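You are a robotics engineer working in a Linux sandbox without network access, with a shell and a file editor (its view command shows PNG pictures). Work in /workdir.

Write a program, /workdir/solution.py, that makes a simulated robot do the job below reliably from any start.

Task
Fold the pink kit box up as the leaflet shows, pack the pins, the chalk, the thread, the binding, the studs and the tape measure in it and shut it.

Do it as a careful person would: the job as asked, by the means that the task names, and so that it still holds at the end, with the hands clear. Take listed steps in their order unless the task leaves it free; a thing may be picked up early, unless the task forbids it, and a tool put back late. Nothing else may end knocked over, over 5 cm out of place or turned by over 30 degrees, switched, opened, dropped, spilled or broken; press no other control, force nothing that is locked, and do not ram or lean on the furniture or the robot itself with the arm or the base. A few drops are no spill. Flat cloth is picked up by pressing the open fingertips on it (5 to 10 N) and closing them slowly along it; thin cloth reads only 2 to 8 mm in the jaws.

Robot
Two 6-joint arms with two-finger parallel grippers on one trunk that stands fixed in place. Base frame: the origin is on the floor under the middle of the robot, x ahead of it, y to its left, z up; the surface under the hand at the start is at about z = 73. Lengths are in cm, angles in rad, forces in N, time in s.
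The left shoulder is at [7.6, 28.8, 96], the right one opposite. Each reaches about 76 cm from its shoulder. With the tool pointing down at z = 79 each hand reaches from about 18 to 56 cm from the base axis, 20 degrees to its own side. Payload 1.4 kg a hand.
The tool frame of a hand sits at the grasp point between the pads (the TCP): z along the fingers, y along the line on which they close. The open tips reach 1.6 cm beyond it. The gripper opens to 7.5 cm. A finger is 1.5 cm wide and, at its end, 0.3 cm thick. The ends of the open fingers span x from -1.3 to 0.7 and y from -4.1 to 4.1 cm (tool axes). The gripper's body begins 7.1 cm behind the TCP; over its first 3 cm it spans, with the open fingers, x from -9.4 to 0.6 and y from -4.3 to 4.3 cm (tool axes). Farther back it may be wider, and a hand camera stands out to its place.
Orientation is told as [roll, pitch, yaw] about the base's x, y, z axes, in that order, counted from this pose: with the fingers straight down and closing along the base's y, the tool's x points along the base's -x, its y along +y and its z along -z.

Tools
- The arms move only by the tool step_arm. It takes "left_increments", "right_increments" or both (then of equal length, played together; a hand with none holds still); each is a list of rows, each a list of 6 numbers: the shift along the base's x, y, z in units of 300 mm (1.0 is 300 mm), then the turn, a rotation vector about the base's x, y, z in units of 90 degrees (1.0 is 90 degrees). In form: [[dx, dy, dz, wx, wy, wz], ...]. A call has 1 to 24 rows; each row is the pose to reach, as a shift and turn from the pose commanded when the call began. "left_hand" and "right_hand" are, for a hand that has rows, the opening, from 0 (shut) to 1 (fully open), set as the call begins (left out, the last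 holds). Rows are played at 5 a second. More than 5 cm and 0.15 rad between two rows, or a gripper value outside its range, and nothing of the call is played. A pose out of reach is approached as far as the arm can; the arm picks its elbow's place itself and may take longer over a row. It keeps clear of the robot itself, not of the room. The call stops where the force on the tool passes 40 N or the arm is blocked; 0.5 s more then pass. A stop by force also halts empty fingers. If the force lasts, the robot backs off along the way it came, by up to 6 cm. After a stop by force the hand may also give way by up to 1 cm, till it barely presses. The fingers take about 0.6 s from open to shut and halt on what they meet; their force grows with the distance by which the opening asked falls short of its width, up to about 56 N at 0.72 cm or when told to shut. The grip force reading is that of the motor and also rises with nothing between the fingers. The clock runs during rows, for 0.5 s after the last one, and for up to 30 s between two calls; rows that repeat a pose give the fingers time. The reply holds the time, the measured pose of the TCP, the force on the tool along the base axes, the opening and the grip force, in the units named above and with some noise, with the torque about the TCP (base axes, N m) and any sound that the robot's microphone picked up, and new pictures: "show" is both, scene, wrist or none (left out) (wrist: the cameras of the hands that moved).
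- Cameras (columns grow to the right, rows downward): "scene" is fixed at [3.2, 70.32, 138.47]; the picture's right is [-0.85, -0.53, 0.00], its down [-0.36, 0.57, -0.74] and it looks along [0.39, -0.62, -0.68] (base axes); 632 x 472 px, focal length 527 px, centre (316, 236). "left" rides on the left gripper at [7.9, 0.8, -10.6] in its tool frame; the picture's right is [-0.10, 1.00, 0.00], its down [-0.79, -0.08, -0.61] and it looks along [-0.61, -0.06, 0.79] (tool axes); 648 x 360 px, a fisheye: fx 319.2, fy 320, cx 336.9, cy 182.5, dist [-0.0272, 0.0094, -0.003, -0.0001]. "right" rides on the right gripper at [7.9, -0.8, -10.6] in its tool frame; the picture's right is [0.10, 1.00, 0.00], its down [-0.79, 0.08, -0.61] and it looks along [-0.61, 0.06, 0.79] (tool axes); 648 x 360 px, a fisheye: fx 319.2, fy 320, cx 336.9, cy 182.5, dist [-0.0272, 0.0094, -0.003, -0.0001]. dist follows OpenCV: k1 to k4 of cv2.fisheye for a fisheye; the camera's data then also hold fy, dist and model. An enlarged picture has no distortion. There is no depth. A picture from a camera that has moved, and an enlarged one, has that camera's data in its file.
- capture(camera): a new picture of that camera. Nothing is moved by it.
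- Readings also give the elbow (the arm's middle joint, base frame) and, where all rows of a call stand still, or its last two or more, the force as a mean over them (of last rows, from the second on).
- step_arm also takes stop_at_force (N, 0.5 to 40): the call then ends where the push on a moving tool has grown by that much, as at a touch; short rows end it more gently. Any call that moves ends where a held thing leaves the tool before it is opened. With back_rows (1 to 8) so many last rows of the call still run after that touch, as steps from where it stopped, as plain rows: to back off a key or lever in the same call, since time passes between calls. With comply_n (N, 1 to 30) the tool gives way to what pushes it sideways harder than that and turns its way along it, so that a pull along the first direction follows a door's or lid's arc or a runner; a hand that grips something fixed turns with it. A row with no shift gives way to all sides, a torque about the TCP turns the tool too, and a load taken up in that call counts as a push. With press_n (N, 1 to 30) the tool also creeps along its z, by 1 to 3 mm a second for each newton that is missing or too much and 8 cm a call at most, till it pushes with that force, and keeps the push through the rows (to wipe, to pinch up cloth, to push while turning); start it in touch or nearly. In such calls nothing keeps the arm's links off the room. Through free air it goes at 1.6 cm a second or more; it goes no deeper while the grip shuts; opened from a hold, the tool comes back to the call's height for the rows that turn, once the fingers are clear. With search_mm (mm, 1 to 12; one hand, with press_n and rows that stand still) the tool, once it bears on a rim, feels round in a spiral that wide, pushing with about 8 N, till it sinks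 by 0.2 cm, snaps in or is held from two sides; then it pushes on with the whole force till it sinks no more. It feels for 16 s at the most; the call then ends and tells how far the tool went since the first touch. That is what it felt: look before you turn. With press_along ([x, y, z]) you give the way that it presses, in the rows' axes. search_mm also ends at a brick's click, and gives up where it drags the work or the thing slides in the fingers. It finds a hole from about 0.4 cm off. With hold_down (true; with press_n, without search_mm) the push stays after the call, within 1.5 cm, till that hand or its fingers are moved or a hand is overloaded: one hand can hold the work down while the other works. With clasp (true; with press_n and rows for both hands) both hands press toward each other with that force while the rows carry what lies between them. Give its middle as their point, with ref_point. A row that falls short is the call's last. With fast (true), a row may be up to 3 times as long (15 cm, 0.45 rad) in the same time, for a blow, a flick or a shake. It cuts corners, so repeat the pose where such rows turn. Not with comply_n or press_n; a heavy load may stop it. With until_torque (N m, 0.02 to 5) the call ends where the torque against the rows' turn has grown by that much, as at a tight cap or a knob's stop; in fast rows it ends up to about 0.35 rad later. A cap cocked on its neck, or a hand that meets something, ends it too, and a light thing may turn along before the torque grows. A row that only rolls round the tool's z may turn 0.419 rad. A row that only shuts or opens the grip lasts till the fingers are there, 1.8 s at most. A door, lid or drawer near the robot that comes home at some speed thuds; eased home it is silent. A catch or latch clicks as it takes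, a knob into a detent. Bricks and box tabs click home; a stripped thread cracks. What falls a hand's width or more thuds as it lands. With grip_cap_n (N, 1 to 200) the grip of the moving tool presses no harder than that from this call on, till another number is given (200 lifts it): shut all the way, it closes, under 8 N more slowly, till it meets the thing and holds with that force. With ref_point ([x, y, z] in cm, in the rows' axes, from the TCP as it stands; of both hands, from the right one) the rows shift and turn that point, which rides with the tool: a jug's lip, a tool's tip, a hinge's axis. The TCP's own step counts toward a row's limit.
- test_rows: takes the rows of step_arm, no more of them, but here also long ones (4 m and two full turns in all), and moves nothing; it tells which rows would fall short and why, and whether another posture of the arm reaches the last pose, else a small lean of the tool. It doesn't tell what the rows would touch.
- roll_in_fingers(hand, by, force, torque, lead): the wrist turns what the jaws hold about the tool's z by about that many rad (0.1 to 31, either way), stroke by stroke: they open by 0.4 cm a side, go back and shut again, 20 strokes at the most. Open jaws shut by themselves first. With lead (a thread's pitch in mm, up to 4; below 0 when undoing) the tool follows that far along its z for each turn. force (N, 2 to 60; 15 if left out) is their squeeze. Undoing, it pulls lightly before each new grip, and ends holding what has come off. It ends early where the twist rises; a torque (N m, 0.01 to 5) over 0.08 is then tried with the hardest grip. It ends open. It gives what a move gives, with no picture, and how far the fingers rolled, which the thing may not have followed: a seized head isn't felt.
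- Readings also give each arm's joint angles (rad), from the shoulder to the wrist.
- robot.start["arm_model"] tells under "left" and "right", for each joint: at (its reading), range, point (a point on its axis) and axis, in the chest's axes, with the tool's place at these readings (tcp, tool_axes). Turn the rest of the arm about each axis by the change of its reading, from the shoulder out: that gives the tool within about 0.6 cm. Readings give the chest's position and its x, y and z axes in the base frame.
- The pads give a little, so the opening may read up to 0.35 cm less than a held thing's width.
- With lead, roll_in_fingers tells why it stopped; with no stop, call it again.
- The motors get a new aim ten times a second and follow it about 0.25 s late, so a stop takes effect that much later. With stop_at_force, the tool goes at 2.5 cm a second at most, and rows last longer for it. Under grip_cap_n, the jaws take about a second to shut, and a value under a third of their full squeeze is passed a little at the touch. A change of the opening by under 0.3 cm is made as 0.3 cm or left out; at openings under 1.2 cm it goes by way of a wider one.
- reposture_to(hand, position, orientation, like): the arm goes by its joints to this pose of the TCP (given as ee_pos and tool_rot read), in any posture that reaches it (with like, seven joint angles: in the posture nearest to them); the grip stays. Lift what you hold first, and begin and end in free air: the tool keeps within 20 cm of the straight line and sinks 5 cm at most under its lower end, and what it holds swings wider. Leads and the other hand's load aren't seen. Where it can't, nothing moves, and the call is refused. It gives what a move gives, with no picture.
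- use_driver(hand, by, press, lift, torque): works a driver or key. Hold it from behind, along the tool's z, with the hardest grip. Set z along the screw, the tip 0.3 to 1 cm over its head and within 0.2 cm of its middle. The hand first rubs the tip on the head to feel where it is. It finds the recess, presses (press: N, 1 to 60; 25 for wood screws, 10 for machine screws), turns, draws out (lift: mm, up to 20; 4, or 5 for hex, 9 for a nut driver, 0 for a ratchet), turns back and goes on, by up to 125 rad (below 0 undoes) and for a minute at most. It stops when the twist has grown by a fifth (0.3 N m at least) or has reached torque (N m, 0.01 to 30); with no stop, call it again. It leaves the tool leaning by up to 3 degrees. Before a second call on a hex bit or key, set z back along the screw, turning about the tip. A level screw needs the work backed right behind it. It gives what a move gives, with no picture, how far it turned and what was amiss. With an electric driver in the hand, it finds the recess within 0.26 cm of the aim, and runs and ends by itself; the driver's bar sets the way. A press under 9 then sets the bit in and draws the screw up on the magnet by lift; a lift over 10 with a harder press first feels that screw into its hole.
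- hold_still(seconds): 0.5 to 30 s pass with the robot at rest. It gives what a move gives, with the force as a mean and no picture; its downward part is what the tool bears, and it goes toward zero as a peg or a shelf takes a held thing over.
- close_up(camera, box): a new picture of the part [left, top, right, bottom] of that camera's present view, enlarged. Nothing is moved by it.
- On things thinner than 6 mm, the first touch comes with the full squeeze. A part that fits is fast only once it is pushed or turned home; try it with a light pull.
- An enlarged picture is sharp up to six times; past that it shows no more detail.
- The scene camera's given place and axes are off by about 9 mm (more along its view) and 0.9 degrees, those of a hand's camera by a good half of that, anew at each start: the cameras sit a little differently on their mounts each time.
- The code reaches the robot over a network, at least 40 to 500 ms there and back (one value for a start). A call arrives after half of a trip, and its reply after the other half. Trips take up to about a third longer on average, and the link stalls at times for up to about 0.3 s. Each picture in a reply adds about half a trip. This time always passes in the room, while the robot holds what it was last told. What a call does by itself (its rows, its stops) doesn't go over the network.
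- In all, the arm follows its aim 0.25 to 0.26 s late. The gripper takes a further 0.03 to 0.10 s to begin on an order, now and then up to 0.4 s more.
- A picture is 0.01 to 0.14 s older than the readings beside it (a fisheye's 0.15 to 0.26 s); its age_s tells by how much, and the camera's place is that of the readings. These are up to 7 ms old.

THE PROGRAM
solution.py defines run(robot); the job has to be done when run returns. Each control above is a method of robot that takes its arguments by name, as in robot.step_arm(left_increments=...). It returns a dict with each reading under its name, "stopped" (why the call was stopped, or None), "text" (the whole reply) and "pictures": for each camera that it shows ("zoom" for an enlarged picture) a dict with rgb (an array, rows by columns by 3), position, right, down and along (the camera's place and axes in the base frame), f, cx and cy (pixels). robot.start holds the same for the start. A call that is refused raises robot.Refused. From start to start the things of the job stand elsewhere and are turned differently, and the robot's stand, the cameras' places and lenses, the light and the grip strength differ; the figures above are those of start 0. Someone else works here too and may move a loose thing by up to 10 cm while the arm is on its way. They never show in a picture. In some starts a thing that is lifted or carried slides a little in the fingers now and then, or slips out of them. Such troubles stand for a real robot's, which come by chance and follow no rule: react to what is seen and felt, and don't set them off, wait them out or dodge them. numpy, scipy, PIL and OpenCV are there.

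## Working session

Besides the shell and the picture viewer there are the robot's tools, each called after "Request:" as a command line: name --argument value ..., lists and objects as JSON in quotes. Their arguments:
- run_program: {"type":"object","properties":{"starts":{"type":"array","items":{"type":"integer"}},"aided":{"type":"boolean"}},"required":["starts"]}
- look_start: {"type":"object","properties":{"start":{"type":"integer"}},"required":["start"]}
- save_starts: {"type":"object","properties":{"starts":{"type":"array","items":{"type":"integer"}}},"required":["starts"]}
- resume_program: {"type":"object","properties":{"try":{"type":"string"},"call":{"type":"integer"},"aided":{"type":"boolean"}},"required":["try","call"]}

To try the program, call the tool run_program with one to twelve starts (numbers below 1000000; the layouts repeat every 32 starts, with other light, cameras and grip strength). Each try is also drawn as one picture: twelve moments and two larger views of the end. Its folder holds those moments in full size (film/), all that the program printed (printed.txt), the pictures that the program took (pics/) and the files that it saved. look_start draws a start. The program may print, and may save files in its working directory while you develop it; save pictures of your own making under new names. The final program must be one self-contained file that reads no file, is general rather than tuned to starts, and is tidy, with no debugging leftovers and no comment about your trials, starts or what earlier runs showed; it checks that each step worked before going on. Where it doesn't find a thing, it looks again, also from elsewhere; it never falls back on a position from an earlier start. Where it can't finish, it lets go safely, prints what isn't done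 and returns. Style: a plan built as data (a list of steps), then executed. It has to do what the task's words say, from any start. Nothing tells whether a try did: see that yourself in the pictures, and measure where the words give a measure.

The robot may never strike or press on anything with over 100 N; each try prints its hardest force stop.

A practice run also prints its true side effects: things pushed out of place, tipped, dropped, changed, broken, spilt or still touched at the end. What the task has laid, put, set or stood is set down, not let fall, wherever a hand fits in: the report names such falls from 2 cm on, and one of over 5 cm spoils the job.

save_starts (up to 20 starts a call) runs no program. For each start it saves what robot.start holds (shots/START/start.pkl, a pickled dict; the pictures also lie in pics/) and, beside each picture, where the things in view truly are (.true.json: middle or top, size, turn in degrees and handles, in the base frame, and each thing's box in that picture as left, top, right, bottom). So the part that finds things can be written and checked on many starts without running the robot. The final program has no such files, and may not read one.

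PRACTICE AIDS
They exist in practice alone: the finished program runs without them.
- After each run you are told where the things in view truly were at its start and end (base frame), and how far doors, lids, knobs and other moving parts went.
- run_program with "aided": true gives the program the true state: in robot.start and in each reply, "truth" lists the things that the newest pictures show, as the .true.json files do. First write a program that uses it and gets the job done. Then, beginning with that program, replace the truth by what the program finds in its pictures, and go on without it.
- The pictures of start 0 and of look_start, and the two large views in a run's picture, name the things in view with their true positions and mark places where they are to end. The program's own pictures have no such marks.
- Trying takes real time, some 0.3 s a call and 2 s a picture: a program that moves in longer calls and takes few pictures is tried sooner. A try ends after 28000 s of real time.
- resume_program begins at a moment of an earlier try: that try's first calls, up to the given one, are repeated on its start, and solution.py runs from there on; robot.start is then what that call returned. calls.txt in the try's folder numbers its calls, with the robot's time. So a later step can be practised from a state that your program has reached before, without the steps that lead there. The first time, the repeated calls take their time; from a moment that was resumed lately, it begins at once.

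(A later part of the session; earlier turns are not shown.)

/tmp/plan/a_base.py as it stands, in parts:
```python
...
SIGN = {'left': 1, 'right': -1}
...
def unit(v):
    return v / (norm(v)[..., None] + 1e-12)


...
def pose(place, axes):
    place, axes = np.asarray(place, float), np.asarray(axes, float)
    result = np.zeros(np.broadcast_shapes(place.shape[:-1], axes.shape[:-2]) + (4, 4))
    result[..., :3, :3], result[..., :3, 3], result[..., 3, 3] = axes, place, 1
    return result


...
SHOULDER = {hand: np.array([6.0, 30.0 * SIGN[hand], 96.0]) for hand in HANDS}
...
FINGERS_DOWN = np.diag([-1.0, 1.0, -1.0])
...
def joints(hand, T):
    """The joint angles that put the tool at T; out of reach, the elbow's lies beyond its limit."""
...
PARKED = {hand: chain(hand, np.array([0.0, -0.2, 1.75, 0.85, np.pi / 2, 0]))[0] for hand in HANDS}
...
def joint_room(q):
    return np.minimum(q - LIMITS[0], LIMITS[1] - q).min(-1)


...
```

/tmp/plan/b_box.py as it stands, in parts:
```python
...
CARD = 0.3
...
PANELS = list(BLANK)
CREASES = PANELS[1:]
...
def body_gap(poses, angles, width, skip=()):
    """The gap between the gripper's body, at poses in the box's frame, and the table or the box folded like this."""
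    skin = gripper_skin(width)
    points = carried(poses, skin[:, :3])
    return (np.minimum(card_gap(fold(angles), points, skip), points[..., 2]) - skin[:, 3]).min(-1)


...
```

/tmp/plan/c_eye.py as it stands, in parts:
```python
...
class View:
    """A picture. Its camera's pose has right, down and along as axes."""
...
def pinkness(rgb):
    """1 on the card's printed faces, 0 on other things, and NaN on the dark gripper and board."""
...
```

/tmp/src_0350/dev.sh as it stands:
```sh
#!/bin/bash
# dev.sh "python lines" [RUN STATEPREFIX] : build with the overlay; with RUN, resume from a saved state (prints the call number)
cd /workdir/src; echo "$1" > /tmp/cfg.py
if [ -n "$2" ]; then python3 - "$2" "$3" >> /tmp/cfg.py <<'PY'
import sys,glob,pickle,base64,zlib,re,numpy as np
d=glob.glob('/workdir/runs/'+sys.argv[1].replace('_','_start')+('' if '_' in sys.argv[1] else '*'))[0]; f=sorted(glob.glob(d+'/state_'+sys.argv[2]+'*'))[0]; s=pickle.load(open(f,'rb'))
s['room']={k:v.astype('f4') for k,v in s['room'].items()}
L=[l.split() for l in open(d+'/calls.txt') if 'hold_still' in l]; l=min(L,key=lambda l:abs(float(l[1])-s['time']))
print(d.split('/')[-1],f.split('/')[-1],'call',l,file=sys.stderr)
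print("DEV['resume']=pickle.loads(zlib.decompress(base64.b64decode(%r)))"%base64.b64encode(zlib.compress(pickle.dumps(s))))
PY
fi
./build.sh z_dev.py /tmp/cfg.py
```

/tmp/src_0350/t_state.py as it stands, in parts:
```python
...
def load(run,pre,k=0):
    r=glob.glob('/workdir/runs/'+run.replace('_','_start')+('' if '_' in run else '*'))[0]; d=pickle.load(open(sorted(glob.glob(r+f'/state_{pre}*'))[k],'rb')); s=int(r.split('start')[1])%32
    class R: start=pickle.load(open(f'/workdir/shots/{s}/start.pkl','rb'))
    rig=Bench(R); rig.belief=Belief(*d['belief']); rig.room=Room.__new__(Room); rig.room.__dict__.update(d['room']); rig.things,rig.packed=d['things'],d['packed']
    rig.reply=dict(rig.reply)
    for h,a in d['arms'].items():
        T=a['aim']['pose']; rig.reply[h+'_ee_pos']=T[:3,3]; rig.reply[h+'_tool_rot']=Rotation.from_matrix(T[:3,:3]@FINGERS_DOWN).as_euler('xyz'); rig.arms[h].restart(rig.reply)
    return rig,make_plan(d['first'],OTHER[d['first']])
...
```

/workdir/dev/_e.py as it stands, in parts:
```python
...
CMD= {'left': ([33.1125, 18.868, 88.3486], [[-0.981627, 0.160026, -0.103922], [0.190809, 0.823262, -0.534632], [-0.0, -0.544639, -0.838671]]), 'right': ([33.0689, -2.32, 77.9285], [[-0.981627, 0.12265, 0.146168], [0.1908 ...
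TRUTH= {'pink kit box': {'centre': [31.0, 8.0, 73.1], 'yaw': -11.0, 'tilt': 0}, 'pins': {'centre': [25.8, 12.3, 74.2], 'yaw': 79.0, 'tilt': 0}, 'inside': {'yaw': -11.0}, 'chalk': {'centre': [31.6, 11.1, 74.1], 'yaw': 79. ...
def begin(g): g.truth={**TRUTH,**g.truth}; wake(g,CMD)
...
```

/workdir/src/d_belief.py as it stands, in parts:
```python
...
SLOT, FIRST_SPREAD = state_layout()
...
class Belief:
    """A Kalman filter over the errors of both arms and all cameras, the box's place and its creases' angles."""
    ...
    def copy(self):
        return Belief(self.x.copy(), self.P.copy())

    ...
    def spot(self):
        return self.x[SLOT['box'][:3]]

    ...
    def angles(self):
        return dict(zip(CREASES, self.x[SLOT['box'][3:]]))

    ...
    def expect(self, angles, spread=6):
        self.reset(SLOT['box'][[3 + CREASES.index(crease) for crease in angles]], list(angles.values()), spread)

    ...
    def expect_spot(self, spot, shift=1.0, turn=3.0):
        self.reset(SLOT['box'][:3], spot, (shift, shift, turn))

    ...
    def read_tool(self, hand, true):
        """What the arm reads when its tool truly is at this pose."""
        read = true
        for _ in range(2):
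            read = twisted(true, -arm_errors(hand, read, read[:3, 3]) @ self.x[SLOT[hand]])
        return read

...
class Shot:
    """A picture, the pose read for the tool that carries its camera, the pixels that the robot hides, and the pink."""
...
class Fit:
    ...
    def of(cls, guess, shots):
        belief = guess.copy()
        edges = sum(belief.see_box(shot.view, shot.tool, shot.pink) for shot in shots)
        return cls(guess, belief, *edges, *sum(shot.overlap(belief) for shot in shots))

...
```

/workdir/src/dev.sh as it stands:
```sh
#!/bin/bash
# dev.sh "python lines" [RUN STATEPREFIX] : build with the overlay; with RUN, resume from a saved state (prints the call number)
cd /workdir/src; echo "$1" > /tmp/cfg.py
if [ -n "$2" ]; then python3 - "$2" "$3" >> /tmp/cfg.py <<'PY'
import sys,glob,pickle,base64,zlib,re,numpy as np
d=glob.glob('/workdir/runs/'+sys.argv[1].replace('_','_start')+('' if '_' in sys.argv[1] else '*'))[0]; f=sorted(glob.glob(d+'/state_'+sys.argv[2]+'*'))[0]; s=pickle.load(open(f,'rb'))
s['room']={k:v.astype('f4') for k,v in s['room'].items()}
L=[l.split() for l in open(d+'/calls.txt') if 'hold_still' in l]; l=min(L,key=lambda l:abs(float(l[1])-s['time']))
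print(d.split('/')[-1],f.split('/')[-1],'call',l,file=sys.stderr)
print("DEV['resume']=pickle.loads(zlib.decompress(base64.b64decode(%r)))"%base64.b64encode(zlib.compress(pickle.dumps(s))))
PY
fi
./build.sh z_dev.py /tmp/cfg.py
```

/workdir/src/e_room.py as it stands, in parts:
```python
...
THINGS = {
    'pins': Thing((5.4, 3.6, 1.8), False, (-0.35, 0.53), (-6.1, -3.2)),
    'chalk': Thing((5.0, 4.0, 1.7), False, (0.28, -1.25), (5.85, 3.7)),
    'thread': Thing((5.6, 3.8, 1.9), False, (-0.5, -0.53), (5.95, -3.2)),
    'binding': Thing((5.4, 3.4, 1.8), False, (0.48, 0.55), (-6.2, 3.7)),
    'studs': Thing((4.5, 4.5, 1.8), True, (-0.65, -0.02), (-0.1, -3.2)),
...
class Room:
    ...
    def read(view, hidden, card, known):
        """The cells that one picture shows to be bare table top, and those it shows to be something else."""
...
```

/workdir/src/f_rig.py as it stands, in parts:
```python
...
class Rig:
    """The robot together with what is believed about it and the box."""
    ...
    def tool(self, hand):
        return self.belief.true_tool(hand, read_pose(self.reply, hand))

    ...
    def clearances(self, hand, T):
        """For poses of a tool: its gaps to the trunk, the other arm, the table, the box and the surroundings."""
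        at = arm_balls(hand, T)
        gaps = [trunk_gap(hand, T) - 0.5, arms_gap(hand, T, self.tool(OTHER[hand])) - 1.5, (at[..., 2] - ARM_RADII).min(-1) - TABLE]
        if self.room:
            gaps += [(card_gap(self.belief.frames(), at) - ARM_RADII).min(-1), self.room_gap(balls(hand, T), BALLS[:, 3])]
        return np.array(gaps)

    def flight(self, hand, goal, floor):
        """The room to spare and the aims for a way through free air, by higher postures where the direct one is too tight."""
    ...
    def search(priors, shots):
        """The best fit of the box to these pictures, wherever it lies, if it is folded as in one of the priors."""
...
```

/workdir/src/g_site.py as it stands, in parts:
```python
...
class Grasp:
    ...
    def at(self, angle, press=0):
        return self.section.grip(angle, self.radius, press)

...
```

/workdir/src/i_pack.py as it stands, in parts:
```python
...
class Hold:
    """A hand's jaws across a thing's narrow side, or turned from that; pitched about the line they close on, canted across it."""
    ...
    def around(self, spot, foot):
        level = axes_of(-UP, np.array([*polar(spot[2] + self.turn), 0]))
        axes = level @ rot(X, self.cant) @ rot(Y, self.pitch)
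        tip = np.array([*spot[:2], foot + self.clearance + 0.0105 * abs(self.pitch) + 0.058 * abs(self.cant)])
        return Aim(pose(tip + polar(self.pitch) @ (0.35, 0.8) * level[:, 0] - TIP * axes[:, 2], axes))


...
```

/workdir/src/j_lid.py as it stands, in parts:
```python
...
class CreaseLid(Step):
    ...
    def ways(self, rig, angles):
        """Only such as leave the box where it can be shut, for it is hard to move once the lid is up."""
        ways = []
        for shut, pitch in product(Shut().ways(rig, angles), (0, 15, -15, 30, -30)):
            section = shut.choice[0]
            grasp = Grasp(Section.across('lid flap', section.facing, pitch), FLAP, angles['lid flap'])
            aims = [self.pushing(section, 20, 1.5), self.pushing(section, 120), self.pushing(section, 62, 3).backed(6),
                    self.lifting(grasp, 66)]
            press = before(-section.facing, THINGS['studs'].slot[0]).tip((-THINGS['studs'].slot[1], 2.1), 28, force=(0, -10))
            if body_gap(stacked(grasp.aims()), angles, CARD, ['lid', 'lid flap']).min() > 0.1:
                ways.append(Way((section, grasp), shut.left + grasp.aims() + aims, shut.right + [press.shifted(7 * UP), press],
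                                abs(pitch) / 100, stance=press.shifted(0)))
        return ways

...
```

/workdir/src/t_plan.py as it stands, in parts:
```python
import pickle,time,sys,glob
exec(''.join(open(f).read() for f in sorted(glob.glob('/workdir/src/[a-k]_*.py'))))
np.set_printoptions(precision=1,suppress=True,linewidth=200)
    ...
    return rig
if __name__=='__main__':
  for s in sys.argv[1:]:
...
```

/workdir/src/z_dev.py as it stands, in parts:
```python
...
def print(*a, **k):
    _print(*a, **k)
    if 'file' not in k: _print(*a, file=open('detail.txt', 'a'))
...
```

View /tmp/a.png

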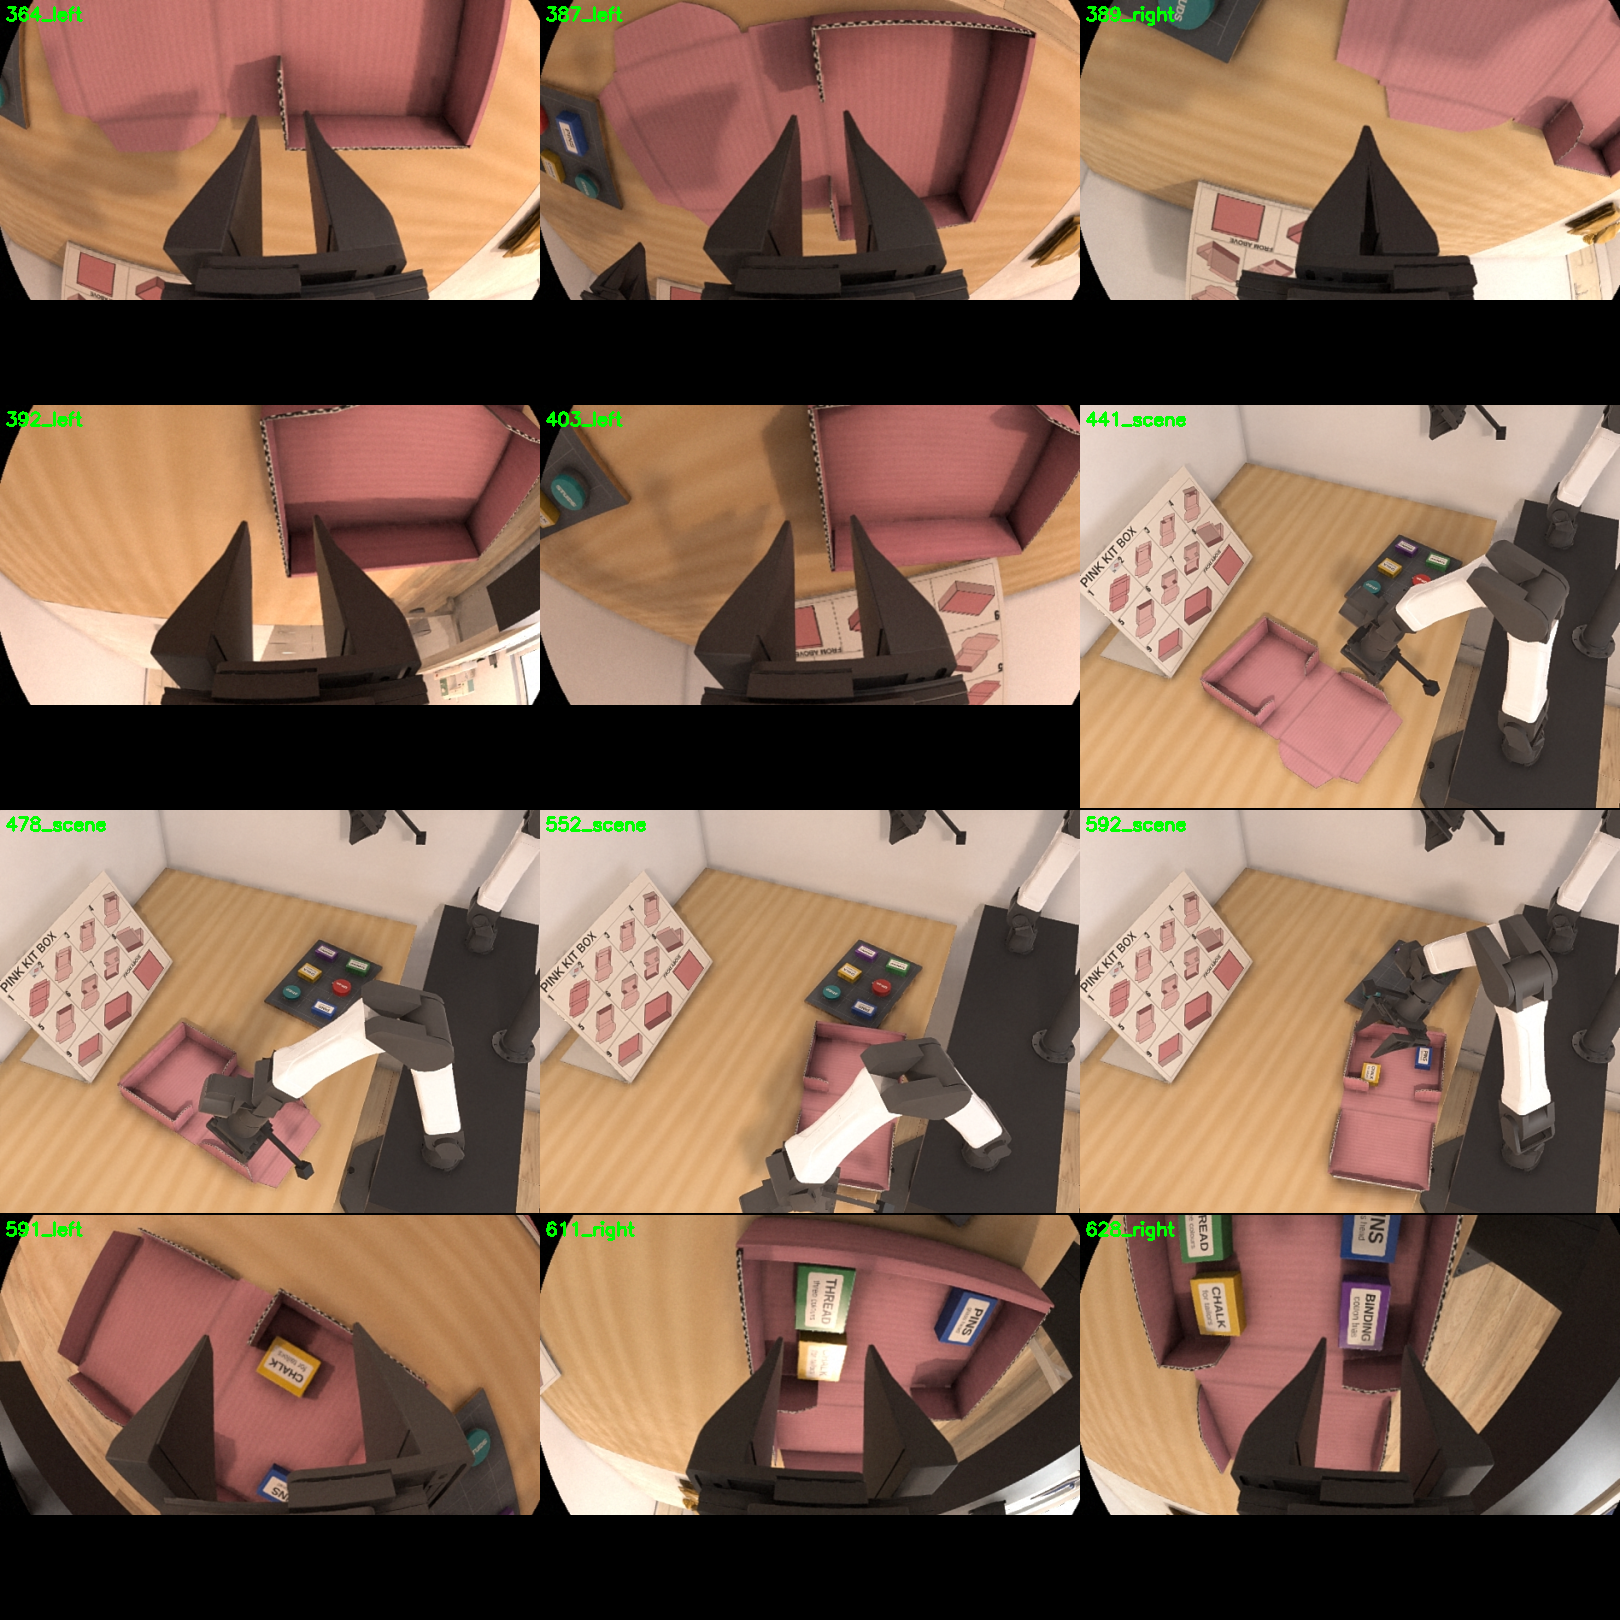

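```bash
cd /workdir; cp solution.py bak/final_112.py; cat src/probe.py; cp src/probe.py solution.py
```

```text
import cv2, numpy as np
def run(robot):
    T={}
    for c in ('scene','left','right'):
        r=robot.capture(camera=c); p=r['pictures'][c]; cv2.imwrite(f'p_{c}.png',p['rgb'][...,::-1])
        if c=='scene': P=p
        for t in r['truth']: T[t['name'].replace('pink kit box ','')]=t
    r=robot.hold_still(seconds=0.5)
    print({n:round(t['now']) for n,t in T.items() if 'now' in t}, T['pink kit box']['centre'],T['pink kit box']['yaw'],T['pink kit box']['tilt'])
    print({k:np.round(v,2).tolist() for k,v in r.items() if any(s in k for s in ('force','width','ee_pos','tool_rot'))})
    d=np.array(T.get('wall top',T['pink kit box'])['centre'])-P['position']; u=P['cx']+P['f']*(d@P['right'])/(d@P['along']); v=P['cy']+P['f']*(d@P['down'])/(d@P['along'])
    u,v=np.clip(u,110,520),np.clip(v,82,388)
    cv2.imwrite('p_zoom.png',robot.close_up(camera='scene',box=[int(u-110),int(v-82),int(u+110),int(v+82)])['pictures']['zoom']['rgb'][...,::-1])
```

Request:
resume_program --try "112_start139" --call 644 --aided true

```text
start 139: the program ran to its end; ended at 1667 s after 5 calls; force stops 0; side effects: none; picture: runs/113_start139/film.png
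truly, at the start (base frame, cm): pink kit box middle [41.1, 19.3, 73.1], turned -90.0 degrees; pins middle [37.9, -5.5, 74.8], turned -9.0 degrees; pink kit box inside top [41.2, 19.3, 73.3], turned -90.0 degrees; chalk middle [45.2, -16.4, 74.7], turned -19.0 degrees; thread middle [33.8, -23.0, 74.8], turned -5.0 degrees; binding middle [43.1, -25.2, 74.8], turned -16.0 degrees; studs middle [47.2, -7.7, 74.8], turned -13.0 degrees; tape measure middle [36.0, -14.3, 74.8], turned -13.0 degrees; small work board middle [40.5, -15.3, 73.4], turned -13.0 degrees; pink kit box right front ear middle [30.4, 6.2, 73.1], turned to -0.0 degrees (shut 90.0, open 0.0); pink kit box front wall middle [30.5, 19.2, 73.1], turned to -0.0 degrees (shut 90.0, open 0.0); pink kit box wall top middle [27.8, 19.2, 73.1], turned to -0.0 degrees (shut 90.0, open 0.0); pink kit box right side middle [41.1, 6.2, 73.1], turned to 0.0 degrees (shut 90.0, open 0.0); pink kit box inner wall middle [25.1, 19.2, 73.1], turned to -0.0 degrees (shut 90.0, open 0.0); pink kit box right back ear middle [51.6, 6.2, 73.1], turned to 0.0 degrees (shut 90.0, open 0.0); pink kit box back wall middle [51.6, 19.3, 73.1], turned to -0.0 degrees (shut 90.0, open 0.0)
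truly, at the end (base frame, cm): pink kit box middle [34.6, 14.4, 73.1], turned 10.0 degrees; pins middle [29.4, 10.3, 74.2], turned 101.0 degrees; pink kit box inside top [34.6, 14.5, 73.3], turned 10.0 degrees; chalk middle [39.2, 19.0, 74.1], turned 101.0 degrees; thread middle [40.9, 12.5, 74.2], turned 101.0 degrees; binding middle [27.8, 17.1, 74.2], turned 102.0 degrees; studs middle [35.3, 11.2, 74.2], turned 147.0 degrees; tape measure middle [34.0, 18.3, 74.2], turned 57.0 degrees; pink kit box right side middle [45.1, 16.3, 75.6], turned to 89.8 degrees (shut 90.0, open 0.0); pink kit box right back ear middle [41.0, 23.5, 75.6], turned to 89.5 degrees (shut 90.0, open 0.0); pink kit box right front ear middle [43.6, 8.0, 75.6], turned to 89.6 degrees (shut 90.0, open 0.0); pink kit box wall top middle [36.0, 6.6, 78.0], turned to 82.3 degrees (shut 90.0, open 0.0); pink kit box inner wall middle [35.9, 7.0, 75.7], turned to 96.7 degrees (shut 90.0, open 0.0); pink kit box front wall middle [36.1, 6.3, 75.6], turned to 89.4 degrees (shut 90.0, open 0.0); pink kit box back wall middle [32.7, 24.8, 73.1], turned to 0.0 degrees (shut 90.0, open 0.0); pink kit box left back ear middle [25.2, 21.2, 75.6], turned to 77.4 degrees (shut 90.0, open 0.0)
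truly, parts that move: pink kit box right front ear turns from 90 (shut) to 0 (open) degrees: -0 at the start, -17 to 154.4 on the way, 89.6 at the end; pink kit box front wall turns from 90 (shut) to 0 (open) degrees: -0 at the start, -0.2 to 90.6 on the way, 89.4 at the end; pink kit box wall top turns from 90 (shut) to 0 (open) degrees: -0 at the start, -0.5 to 83.6 on the way, 82.3 at the end; pink kit box right side turns from 90 (shut) to 0 (open) degrees: 0 at the start, 0 to 143.6 on the way, 89.8 at the end; pink kit box inner wall turns from 90 (shut) to 0 (open) degrees: -0 at the start, -0.1 to 126.9 on the way, 96.7 at the end; pink kit box right back ear turns from 90 (shut) to 0 (open) degrees: 0 at the start, -17.4 to 154 on the way, 89.5 at the end; pink kit box back wall turns from 90 (shut) to 0 (open) degrees: -0 at the start, -1.3 to 0.2 on the way, 0 at the end; pink kit box left side turns from 90 (shut) to 0 (open) degrees: 0 at the start, 0 to 143.4 on the way, 88.9 at the end
{'right side': 90, 'right back ear': 90, 'right front ear': 90, 'wall top': 82, 'inner wall': 97, 'front wall': 89, 'back wall': 0, 'left back ear': 77} [34.6, 14.4, 73.1] 10.0 0
{'left_ee_pos': [44.97, 17.05, 83.37], 'left_tool_rot': [0.0, -0.01, -1.4], 'left_wrist_force': [-1.6, 0.2, -0.9], 'left_mean force': [-0.61, -0.04, -0.75], 'left_grip_width': 3.04, 'left_grasp_force': 0.0, 'right_ee_pos': [40.66, -29.82, 108.49], 'right_tool_rot': [0.0, -0.78, 0.02], 'right_wrist_force': [1.2, 0.0, 0.4], 'right_mean force': [0.5, 0.02, 0.07], 'right_grip_width': 5.41, 'right_grasp_force': 0.1}
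```

```bash
cd /workdir; cat > pc <<'E'
#!/usr/bin/env python3
# pc RUN from to : picture numbers with their call numbers and times (whole runs only)
import sys,glob
d=glob.glob('/workdir/runs/'+sys.argv[1].replace('_','_start'))[0]
T=[l.split()[:2] for l in open(d+'/calls.txt') if 'capture' in l or 'close_up' in l]; F=[f.split('/')[-1][:-4] for f in sorted(glob.glob(d+'/pics/*.png'),key=lambda f:int(f.split('/')[-1].split('_')[0])) if '/000_' not in f]
print(' | '.join(f'{f} c{c} {t}' for (c,t),f in zip(T[-len(F):],F) if int(sys.argv[2])<=int(f.split('_')[0])<=int(sys.argv[3])))
E
chmod +x pc; ./pc 112_139 380 700
```

```text
387_left c344 955.2 | 389_right c345 955.6 | 392_left c348 975.4 | 403_left c359 996.1 | 404_scene c360 996.5 | 406_left c362 1000.6 | 415_left c371 1020.4 | 417_left c373 1024.0 | 426_left c382 1044.8 | 429_left c384 1051.5 | 440_left c395 1095.6 | 441_scene c396 1096.0 | 443_left c398 1101.0 | 452_left c407 1121.6 | 454_left c409 1125.3 | 463_left c418 1145.7 | 465_left c420 1152.0 | 477_left c431 1195.8 | 478_scene c432 1196.2 | 480_left c434 1210.3 | 490_left c444 1229.5 | 491_scene c445 1230.0 | 494_left c448 1239.6 | 503_left c457 1259.4 | 505_left c459 1263.4 | 514_left c468 1283.0 | 516_left c470 1287.5 | 526_left c479 1307.0 | 528_left c481 1310.6 | 537_left c490 1329.9 | 539_left c492 1336.5 | 551_left c503 1378.0 | 552_scene c504 1378.4 | 555_right c507 1387.5 | 559_right c511 1392.9 | 563_right c515 1404.2 | 568_right c520 1411.7 | 569_right c521 1412.3 | 572_right c524 1420.3 | 576_right c528 1425.7 | 580_right c532 1437.2 | 585_right c537 1444.7 | 586_right c538 1445.2 | 591_left c542 1459.2 | 592_scene c543 1459.6 | 596_right c547 1472.2 | 600_right c551 1477.6 | 605_right c556 1490.2 | 610_right c561 1497.5 | 611_right c562 1498.0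 | 613_right c564 1503.8 | 617_right c568 1509.2 | 622_right c573 1523.6 | 627_right c578 1530.8 | 628_right c579 1531.4 | 632_right c582 1541.0 | 636_right c586 1546.4 | 641_right c591 1561.8 | 646_right c596 1569.2 | 647_right c597 1569.8 | 651_left c601 1585.5 | 655_left c605 1590.8 | 659_left c609 1601.4 | 660_scene c610 1601.9 | 665_left c615 1609.8 | 666_left c616 1610.4 | 668_left c618 1620.5 | 669_scene c619 1621.0 | 679_left c629 1636.2 | 680_scene c630 1636.6 | 682_left c632 1647.1 | 683_scene c633 1647.6 | 693_left c643 1663.1 | 694_scene c644 1663.5 | 697_right c647 1673.0
```

```bash
cd /workdir; cat > src/t_pics.py <<'E'
# t_pics.py RUN crease pic... : fit single pictures of an unaided run (tray state) and print a crease's angle
import sys,glob,json,types
src=''.join(open(f).read() for f in sorted(glob.glob('/workdir/src/[a-k]_*.py'))); m=types.ModuleType('m'); sys.modules['m']=m; exec(src,m.__dict__); globals().update({k:v for k,v in m.__dict__.items() if k[0]!='_'})
def shot(d,name,width=5):
    cam=name.split('_')[1]; j=json.load(open(f'{d}/pics/{name}.json')); j['rgb']=cv2.imread(f'{d}/pics/{name}.png')[...,::-1].copy(); v=View.of(cam,j)
    if cam=='scene': return Shot(v,None,np.zeros(v.rgb.shape[:2],bool),pinkness(v.rgb))
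    s=SIGN[cam]; seat=pose((7.9,.8*s,-10.6),Rotation.from_matrix(np.array([[-.1*s,1,0],[-.79,-.08*s,-.61],[-.61,-.06*s,.79]]).T).as_matrix()); tool=v.at@np.linalg.inv(seat)
    return Shot(v,tool,np.zeros(v.rgb.shape[:2],bool),pinkness(v.rgb))
TRAY={'front wall':90,'wall top':82,'inner wall':97,'left side':89,'right side':89,'left front ear':89,'right front ear':89,'left back ear':84,'right back ear':89,'left wing':92,'right wing':92,'lid flap':57}
if __name__=='__main__':
    d=glob.glob('/workdir/runs/'+sys.argv[1].replace('_','_start'))[0]
    for n in sys.argv[3:]:
        b=Belief(); b.expect(TRAY,2); b.expect({k:TRAY[k] for k in TRAY if 'back ear' in k or 'wing' in k or 'flap' in k},8); s=shot(d,n); f=Rig.search([b],[s]); k=PANELS.index(sys.argv[2])
        print(n,f.belief.spot.round(0),f'share {f.share:.2f}',round(f.belief.angles[sys.argv[2]],1),'+-',round(np.sqrt(f.belief.P.diagonal()[SLOT['box'][2+k]]),1),f.agree[k],f.shown[k])
E
python3 src/t_pics.py 112_139 "left back ear" 387_left 441_scene 563_right 568_right 580_right 585_right 591_left 592_scene 605_right 610_right 622_right 627_right 641_right 646_right 659_left 660_scene 665_left 697_right
```

```text
387_left [32. 19.  7.] share 0.31 81.8 +- 2.7 9.0 14.0
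441_scene [63. 28. 78.] share 0.76 84.3 +- 8.0 0.0 6.0
563_right [33. 13. 13.] share 0.96 83.8 +- 3.3 11.0 12.0
568_right [33. 13. 13.] share 0.93 84.4 +- 3.1 12.0 13.0
580_right [32. 17. 12.] share 0.48 84.0 +- 8.0 0.0 6.0
585_right [33. 16. 12.] share 0.71 84.0 +- 8.0 0.0 10.0
591_left [35. 13. 12.] share 0.83 84.0 +- 8.0 0.0 21.0
592_scene [37. 11. 11.] share 0.93 84.0 +- 8.0 0.0 0.0
605_right [33. 13. 11.] share 0.81 84.4 +- 3.9 6.0 6.0
610_right [32. 13. 12.] share 0.88 84.3 +- 5.0 5.0 5.0
622_right [33. 12. 13.] share 0.88 84.0 +- 8.0 0.0 0.0
627_right [33. 12. 13.] share 0.89 77.8 +- 2.4 12.0 13.0
641_right [31. 13. 13.] share 0.99 84.0 +- 8.0 0.0 0.0
646_right [32. 13. 13.] share 0.97 84.0 +- 8.0 0.0 1.0
659_left [34. 13. 12.] share 0.86 78.0 +- 0.8 22.0 24.0
660_scene [37. 11. 11.] share 0.98 84.0 +- 8.0 0.0 0.0
665_left [33. 13. 10.] share 0.85 78.5 +- 0.8 21.0 24.0
697_right [32. 18. 11.] share 0.61 84.0 +- 8.0 0.0 6.0
```

```bash
cd /workdir; ./pc 112_130 640 900; cd runs/112_start130/pics; L=$(ls *.png | sort -n | tail -9); N=3 S=540 ../../../pz $L; cd /workdir; python3 - <<'E'
import sys; sys.path.insert(0,'src'); sys.argv=['x']
from t_pics import *
d='runs/112_start130'
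for f in sorted(glob.glob(d+'/pics/*left.png'),key=lambda f:int(f.split('/')[-1].split('_')[0]))[-4:]:
    s=shot(d,f.split('/')[-1][:-4]); q=joints('left',s.tool); print(f[-12:],s.tool[:3,3].round(1),q.round(2),joint_room(q).round(2))
E
```

```text
643_right c595 1547.7 | 647_right c599 1558.3 | 652_right c604 1565.2 | 653_right c605 1565.6 | 655_right c607 1568.7 | 657_right c609 1570.7 | 661_right c613 1575.6 | 666_right c617 1583.1 | 671_right c622 1589.9 | 672_right c623 1590.3 | 675_right c626 1602.0 | 679_right c630 1607.0 | 685_right c636 1624.5 | 690_right c641 1631.3 | 691_right c642 1631.7 | 694_right c645 1643.0 | 698_right c649 1648.0 | 701_right c652 1651.2 | 705_right c656 1656.1 | 714_right c664 1673.2 | 717_left c667 1685.7 | 721_left c671 1690.5 | 726_left c676 1702.8 | 731_left c681 1709.8 | 732_left c682 1710.2 | 735_left c685 1719.4
726_left.png [32.2  5.8 82. ] [ 0.76  0.64  1.63  0.88  1.58 -0.05] 0.65
731_left.png [32.3  5.6 82.1] [ 0.76  0.64  1.62  0.88  1.59 -0.05] 0.65
732_left.png [32.3  5.6 82.1] [ 0.76  0.64  1.62  0.88  1.59 -0.05] 0.65
735_left.png [56.6  1.7 83.1] [ 0.62  1.22  0.55  1.19  1.71 -1.97] 0.09
```

View /tmp/a.png

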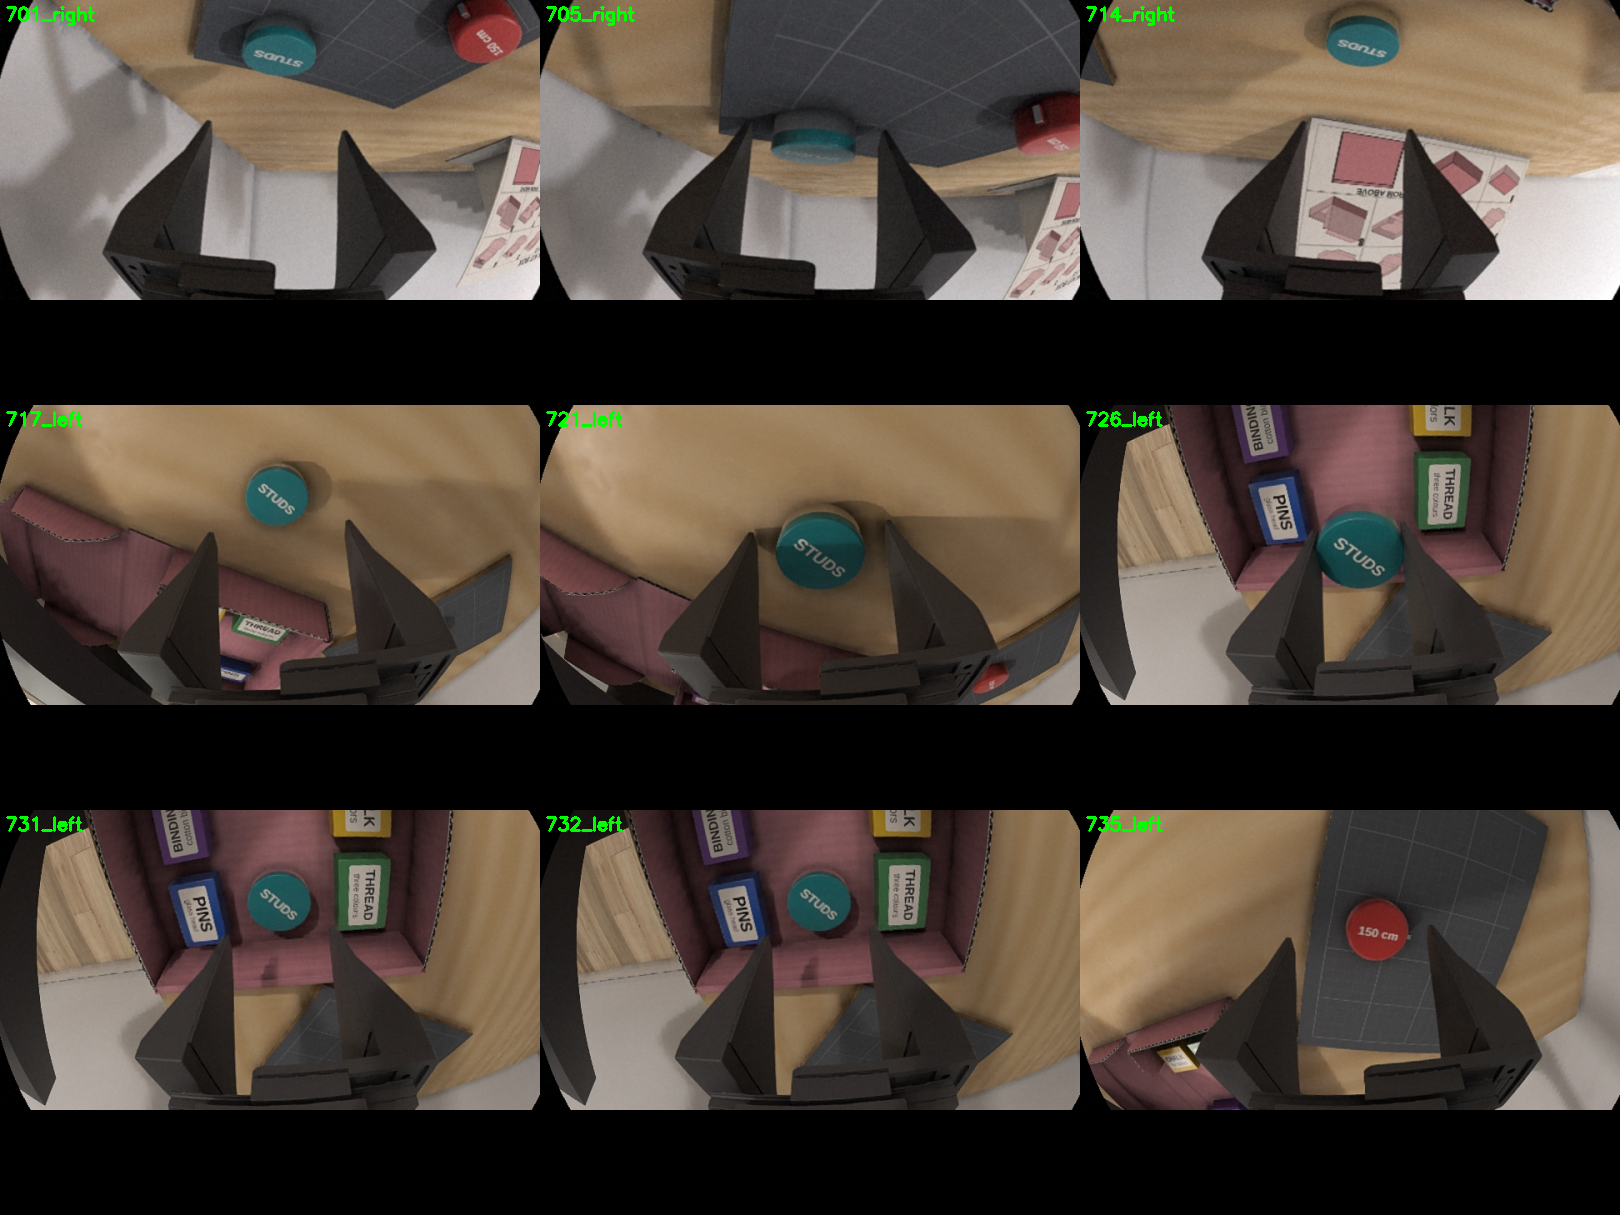

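```bash
cd /workdir; src/dev.sh "DEV.update(stop=0)"; cat src/t_state.py
```

```text
2708 ../solution.py
# load(run, prefix) -> offline rig at a saved state
import pickle,time,sys,glob
exec(''.join(open(f).read() for f in sorted(glob.glob('/workdir/src/[a-k]_*.py'))))
np.set_printoptions(precision=2,suppress=True,linewidth=200)
def load(run,pre,k=0):
    r=glob.glob('/workdir/runs/'+run.replace('_','_start')+('' if '_' in run else '*'))[0]; d=pickle.load(open(sorted(glob.glob(r+f'/state_{pre}*'))[k],'rb')); s=int(r.split('start')[1])%32
    class R: start=pickle.load(open(f'/workdir/shots/{s}/start.pkl','rb'))
    rig=Bench(R); rig.belief=Belief(*d['belief']); rig.room=Room.__new__(Room); rig.room.__dict__.update(d['room']); rig.things,rig.packed=d['things'],d['packed']
    rig.reply=dict(rig.reply)
    for h,a in d['arms'].items():
        T=a['aim']['pose']; rig.reply[h+'_ee_pos']=T[:3,3]; rig.reply[h+'_tool_rot']=Rotation.from_matrix(T[:3,:3]@FINGERS_DOWN).as_euler('xyz'); rig.arms[h].restart(rig.reply)
    return rig,make_plan(d['first'],OTHER[d['first']])
def explain(rig,way,frame=None):
    frame=rig.frame if frame is None else frame
    for h in HANDS:
        for a in getattr(way,h):
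            a=a.within(frame); e=rig.belief.x[SLOT[h]]; q=joints(h,a.pose)-e[:6]; c=a.command(h)-e[:6]; rm=lambda q:np.minimum(q-LIMITS[0],LIMITS[1]-q)
            print(h,a.pose[:3,3].round(0),'room',rm(q).min().round(2),'j',rm(q).argmin()+1,'cmd',rm(c).min().round(2),'j',rm(c).argmin()+1,'trunk',trunk_gap(h,a.pose).round(1),'room',rig.room_gap(balls(h,a.pose),BALLS[:,3]).round(1),'lean',norm(chain(h,c+e[:6])[0][:3,3]-a.pose[:3,3]).round(1))
    if len(way.hold): print('stance',rig.find_stance(way,rig.belief.angles,frame)[0])
```

Request:
run_program --starts '[130]' --aided true

```text
start 130: the program ran to its end; ended at 172 s after 58 calls; force stops 0; side effects: none; picture: runs/114_start130/film.png
truly, at the start (base frame, cm): pink kit box middle [33.4, 25.7, 73.1], turned 11.0 degrees; pins middle [65.4, 2.1, 74.8], turned -80.0 degrees; pink kit box inside top [33.4, 25.9, 73.3], turned 11.0 degrees; chalk middle [57.4, -8.3, 74.7], turned -90.0 degrees; thread middle [47.5, 0.4, 74.8], turned -76.0 degrees; binding middle [48.4, -9.2, 74.8], turned -87.0 degrees; studs middle [66.3, -7.4, 74.8], turned -84.0 degrees; tape measure middle [56.4, 1.0, 74.8], turned -84.0 degrees; pink kit box left front ear middle [22.8, 12.6, 73.1], turned to -0.0 degrees (shut 90.0, open 0.0); pink kit box front wall middle [35.5, 15.3, 73.1], turned to -0.0 degrees (shut 90.0, open 0.0); pink kit box left side middle [20.6, 23.1, 73.1], turned to 0.0 degrees (shut 90.0, open 0.0); pink kit box wall top middle [36.1, 12.7, 73.1], turned to -0.0 degrees (shut 90.0, open 0.0); pink kit box inner wall middle [36.6, 10.0, 73.1], turned to -0.0 degrees (shut 90.0, open 0.0); pink kit box left back ear middle [18.6, 33.5, 73.1], turned to 0.0 degrees (shut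 90.0, open 0.0); pink kit box back wall middle [31.4, 36.1, 73.1], turned to -0.0 degrees (shut 90.0, open 0.0); pink kit box right front ear middle [48.4, 17.8, 73.1], turned to -0.0 degrees (shut 90.0, open 0.0)
truly, at the end (base frame, cm): pink kit box middle [33.4, 25.7, 73.1], turned 11.0 degrees; pins middle [65.4, 2.1, 74.8], turned -80.0 degrees; pink kit box inside top [33.4, 25.9, 73.3], turned 11.0 degrees; chalk middle [57.4, -8.3, 74.7], turned -90.0 degrees; thread middle [47.5, 0.4, 74.8], turned -76.0 degrees; binding middle [48.4, -9.2, 74.8], turned -87.0 degrees; studs middle [66.3, -7.4, 74.8], turned -84.0 degrees; tape measure middle [56.4, 1.0, 74.8], turned -84.0 degrees; pink kit box lid flap middle [27.5, 55.4, 73.1], turned to 0.0 degrees (shut 90.0, open 0.0); pink kit box lid middle [29.4, 45.9, 73.1], turned to 0.0 degrees (shut 90.0, open 0.0); pink kit box right lid wing middle [41.1, 48.6, 73.1], turned to 0.0 degrees (shut 90.0, open 0.0); pink kit box left lid wing middle [17.5, 43.9, 73.1], turned to 0.0 degrees (shut 90.0, open 0.0); kit box leaflet middle [55.6, 53.7, 86.3], turned -59.0 degrees; pink kit box back wall middle [31.4, 36.1, 73.1], turned to -0.0 degrees (shut 90.0, open 0.0); pink kit box right back ear middle [44.2, 38.6, 73.1], turned to 0.0 degrees (shut 90.0, open 0.0); pink kit box left back ear middle [18.6, 33.5, 73.1], turned to 0.0 degrees (shut 90.0, open 0.0)
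truly, parts that move: pink kit box left front ear turns from 90 (shut) to 0 (open) degrees: -0 at the start, -0 to -0 on the way, -0 at the end; pink kit box front wall turns from 90 (shut) to 0 (open) degrees: -0 at the start, -0 to -0 on the way, -0 at the end; pink kit box left side turns from 90 (shut) to 0 (open) degrees: 0 at the start, 0 to 0 on the way, 0 at the end; pink kit box wall top turns from 90 (shut) to 0 (open) degrees: -0 at the start, -0 to -0 on the way, -0 at the end; pink kit box inner wall turns from 90 (shut) to 0 (open) degrees: -0 at the start, -0 to -0 on the way, -0 at the end; pink kit box left back ear turns from 90 (shut) to 0 (open) degrees: 0 at the start, 0 to 0 on the way, 0 at the end; pink kit box back wall turns from 90 (shut) to 0 (open) degrees: -0 at the start, -0 to -0 on the way, -0 at the end; pink kit box right front ear turns from 90 (shut) to 0 (open) degrees: -0 at the start, -0 to -0 on the way, -0 at the end
stopped
cpu 29
```

```bash
cd /workdir; cat > /tmp/f1.py <<'E'
exec(open('/workdir/src/t_state.py').read())
rig,plan=load('114_130','00')
import json
TRAY={'front wall':90,'wall top':82,'inner wall':97,'left side':89,'right side':89,'left front ear':89,'right front ear':89,'left back ear':84,'right back ear':89,'left wing':92,'right wing':92,'lid flap':57}
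rig.belief.expect(TRAY); rig.belief.expect_spot((30.4,7.8,43))
def setp(h,T): rig.reply[h+'_ee_pos']=T[:3,3]; rig.reply[h+'_tool_rot']=Rotation.from_matrix(T[:3,:3]@FINGERS_DOWN).as_euler('xyz')
j=json.load(open('runs/112_start130/pics/735_left.json')); j['rgb']=np.zeros((360,648,3)); v=View.of('left',j); s=1
seat=pose((7.9,.8*s,-10.6),Rotation.from_matrix(np.array([[-.1*s,1,0],[-.79,-.08*s,-.61],[-.61,-.06*s,.79]]).T).as_matrix()); T=v.at@np.linalg.inv(seat)
setp('left',T); setp('right',rig.belief.read_tool('right',PARKED['right']))
e=rig.belief.x[SLOT['left']]; print('read',joints('left',T),'\ntrue',joints('left',rig.tool('left')),'\noff',e[:6],'\nroom',joint_room(joints('left',rig.tool('left'))-e[:6]),'clear',rig.clearances('left',rig.tool('left')))
print(rig.flight('left',PARKED['left'],0)[0])
for d in (0.1,0.2,0.3,0.5):
    T2=T.copy(); T2[:2,3]+=d*unit(T[:2,3]-SHOULDER['left'][:2]); setp('left',T2); print(d,joints('left',T2)[2],joints('left',rig.tool('left'))[2]-e[2],rig.flight('left',PARKED['left'],0)[0])
E
python3 /tmp/f1.py
```

```text
read [ 0.62  1.22  0.55  1.19  1.71 -1.97] 
true [ 0.62  1.25  0.52  1.19  1.69 -2.  ] 
off [ 0.    0.01  0.01 -0.03 -0.03 -0.03] 
room 0.08890705347408345 clear [27.8  20.3   6.76  8.85  3.96]
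1.9601845406718659
0.1 0.5287496401371095 0.4888926981592394 1.9564669789317342
0.2 0.5012110756993428 0.4557668477068731 1.9527404259880163
0.3 0.47042160225723756 0.4165368141825148 1.9490054148479081
0.5 0.3911420943757322 0.26845490624557344 -0.6550025194240139
```

```bash
cd /workdir; cat > /tmp/f2.py <<'E'
exec(open('/workdir/src/t_state.py').read())
A=dict.fromkeys(CREASES,0); A.update({'front wall':90,'wall top':82,'inner wall':97,'left side':89,'right side':89,'left front ear':89,'right front ear':89,'left back ear':86,'right back ear':89,'left wing':92,'right wing':92,'lid flap':57})
for n,t in THINGS.items():
    for yaw in (90,-90):
        print(n,yaw,'slope toward',Hold('left').around((*t.slot,yaw),0.4).pose[1,0]*-1,[ (p,round(float(body_gap(Hold('left',p).around((*t.slot,yaw),CARD+.1).pose,A,t.size[1]+.9)),2),round(float(body_gap(Hold('left',p).around((*t.slot,yaw),CARD+.1).pose,A,t.size[1]+.9,[k for k in PANELS if 'back ear' not in k])),2)) for p in (0,10,-12,-24)])
E
python3 /tmp/f2.py; grep -h "packing" runs/110_start*/detail.txt runs/104_start*/detail.txt| grep "==" | sed 's/.*packing the //' | sed 's/ *[0-9.]*$//' | sort | uniq -c | sort -rn | head -8
```

```text
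pins 90 slope toward -0.9999999999989999 [(0, 0.38, 3.75), (10, -0.13, 3.27), (-12, 0.6, 3.69), (-24, 0.44, 2.83)]
pins -90 slope toward 0.9999999999989999 [(0, 0.6, 3.2), (10, 0.26, 1.38), (-12, 0.6, 3.69), (-24, 0.44, 3.5)]
chalk 90 slope toward -0.9999999999989999 [(0, 0.65, 3.03), (10, 0.31, 3.27), (-12, 0.65, 2.34), (-24, 0.47, 1.5)]
chalk -90 slope toward 0.9999999999989999 [(0, 0.21, 0.21), (10, -0.04, -0.04), (-12, 0.65, 1.29), (-24, 0.47, 2.36)]
thread 90 slope toward -0.9999999999989999 [(0, 0.38, 3.75), (10, -0.13, 3.27), (-12, 0.65, 3.69), (-24, 0.47, 2.91)]
thread -90 slope toward 0.9999999999989999 [(0, 0.65, 3.18), (10, 0.31, 1.37), (-12, 0.65, 3.69), (-24, 0.47, 3.5)]
binding 90 slope toward -0.9999999999989999 [(0, 0.6, 3.06), (10, 0.26, 3.27), (-12, 0.6, 2.35), (-24, 0.44, 1.52)]
binding -90 slope toward 0.9999999999989999 [(0, 0.25, 0.25), (10, -0.13, -0.13), (-12, 0.6, 1.31), (-24, 0.44, 2.41)]
studs 90 slope toward -0.9999999999989999 [(0, 0.38, 3.75), (10, -0.13, 3.27), (-12, 1.27, 3.69), (-24, 2.38, 3.5)]
studs -90 slope toward 0.9999999999989999 [(0, 3.17, 3.17), (10, 1.37, 1.37), (-12, 2.42, 3.69), (-24, 1.6, 3.5)]
tape measure 90 slope toward -0.9999999999989999 [(0, 3.08, 3.29), (10, 1.33, 3.27), (-12, 2.49, 2.49), (-24, 1.71, 1.71)]
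tape measure -90 slope toward 0.9999999999989999 [(0, 0.74, 0.74), (10, 0.42, 0.42), (-12, 1.6, 1.6), (-24, 2.48, 2.63)]
     16 tape measure Hold(hand='right', pitch=0, turn=90, cant=0)
     15 pins Hold(hand='right', pitch=0, turn=180, cant=0)
     10 thread Hold(hand='right', pitch=0, turn=180, cant=0)
     10 studs Hold(hand='right', pitch=0, turn=90, cant=0)
     10 binding Hold(hand='right', pitch=0, turn=180, cant=0)
      7 chalk Hold(hand='right', pitch=-12, turn=180, cant=0)
      7 binding Hold(hand='right', pitch=0, turn=0, cant=0)
      6 chalk Hold(hand='right', pitch=-12, turn=0, cant=0)
```

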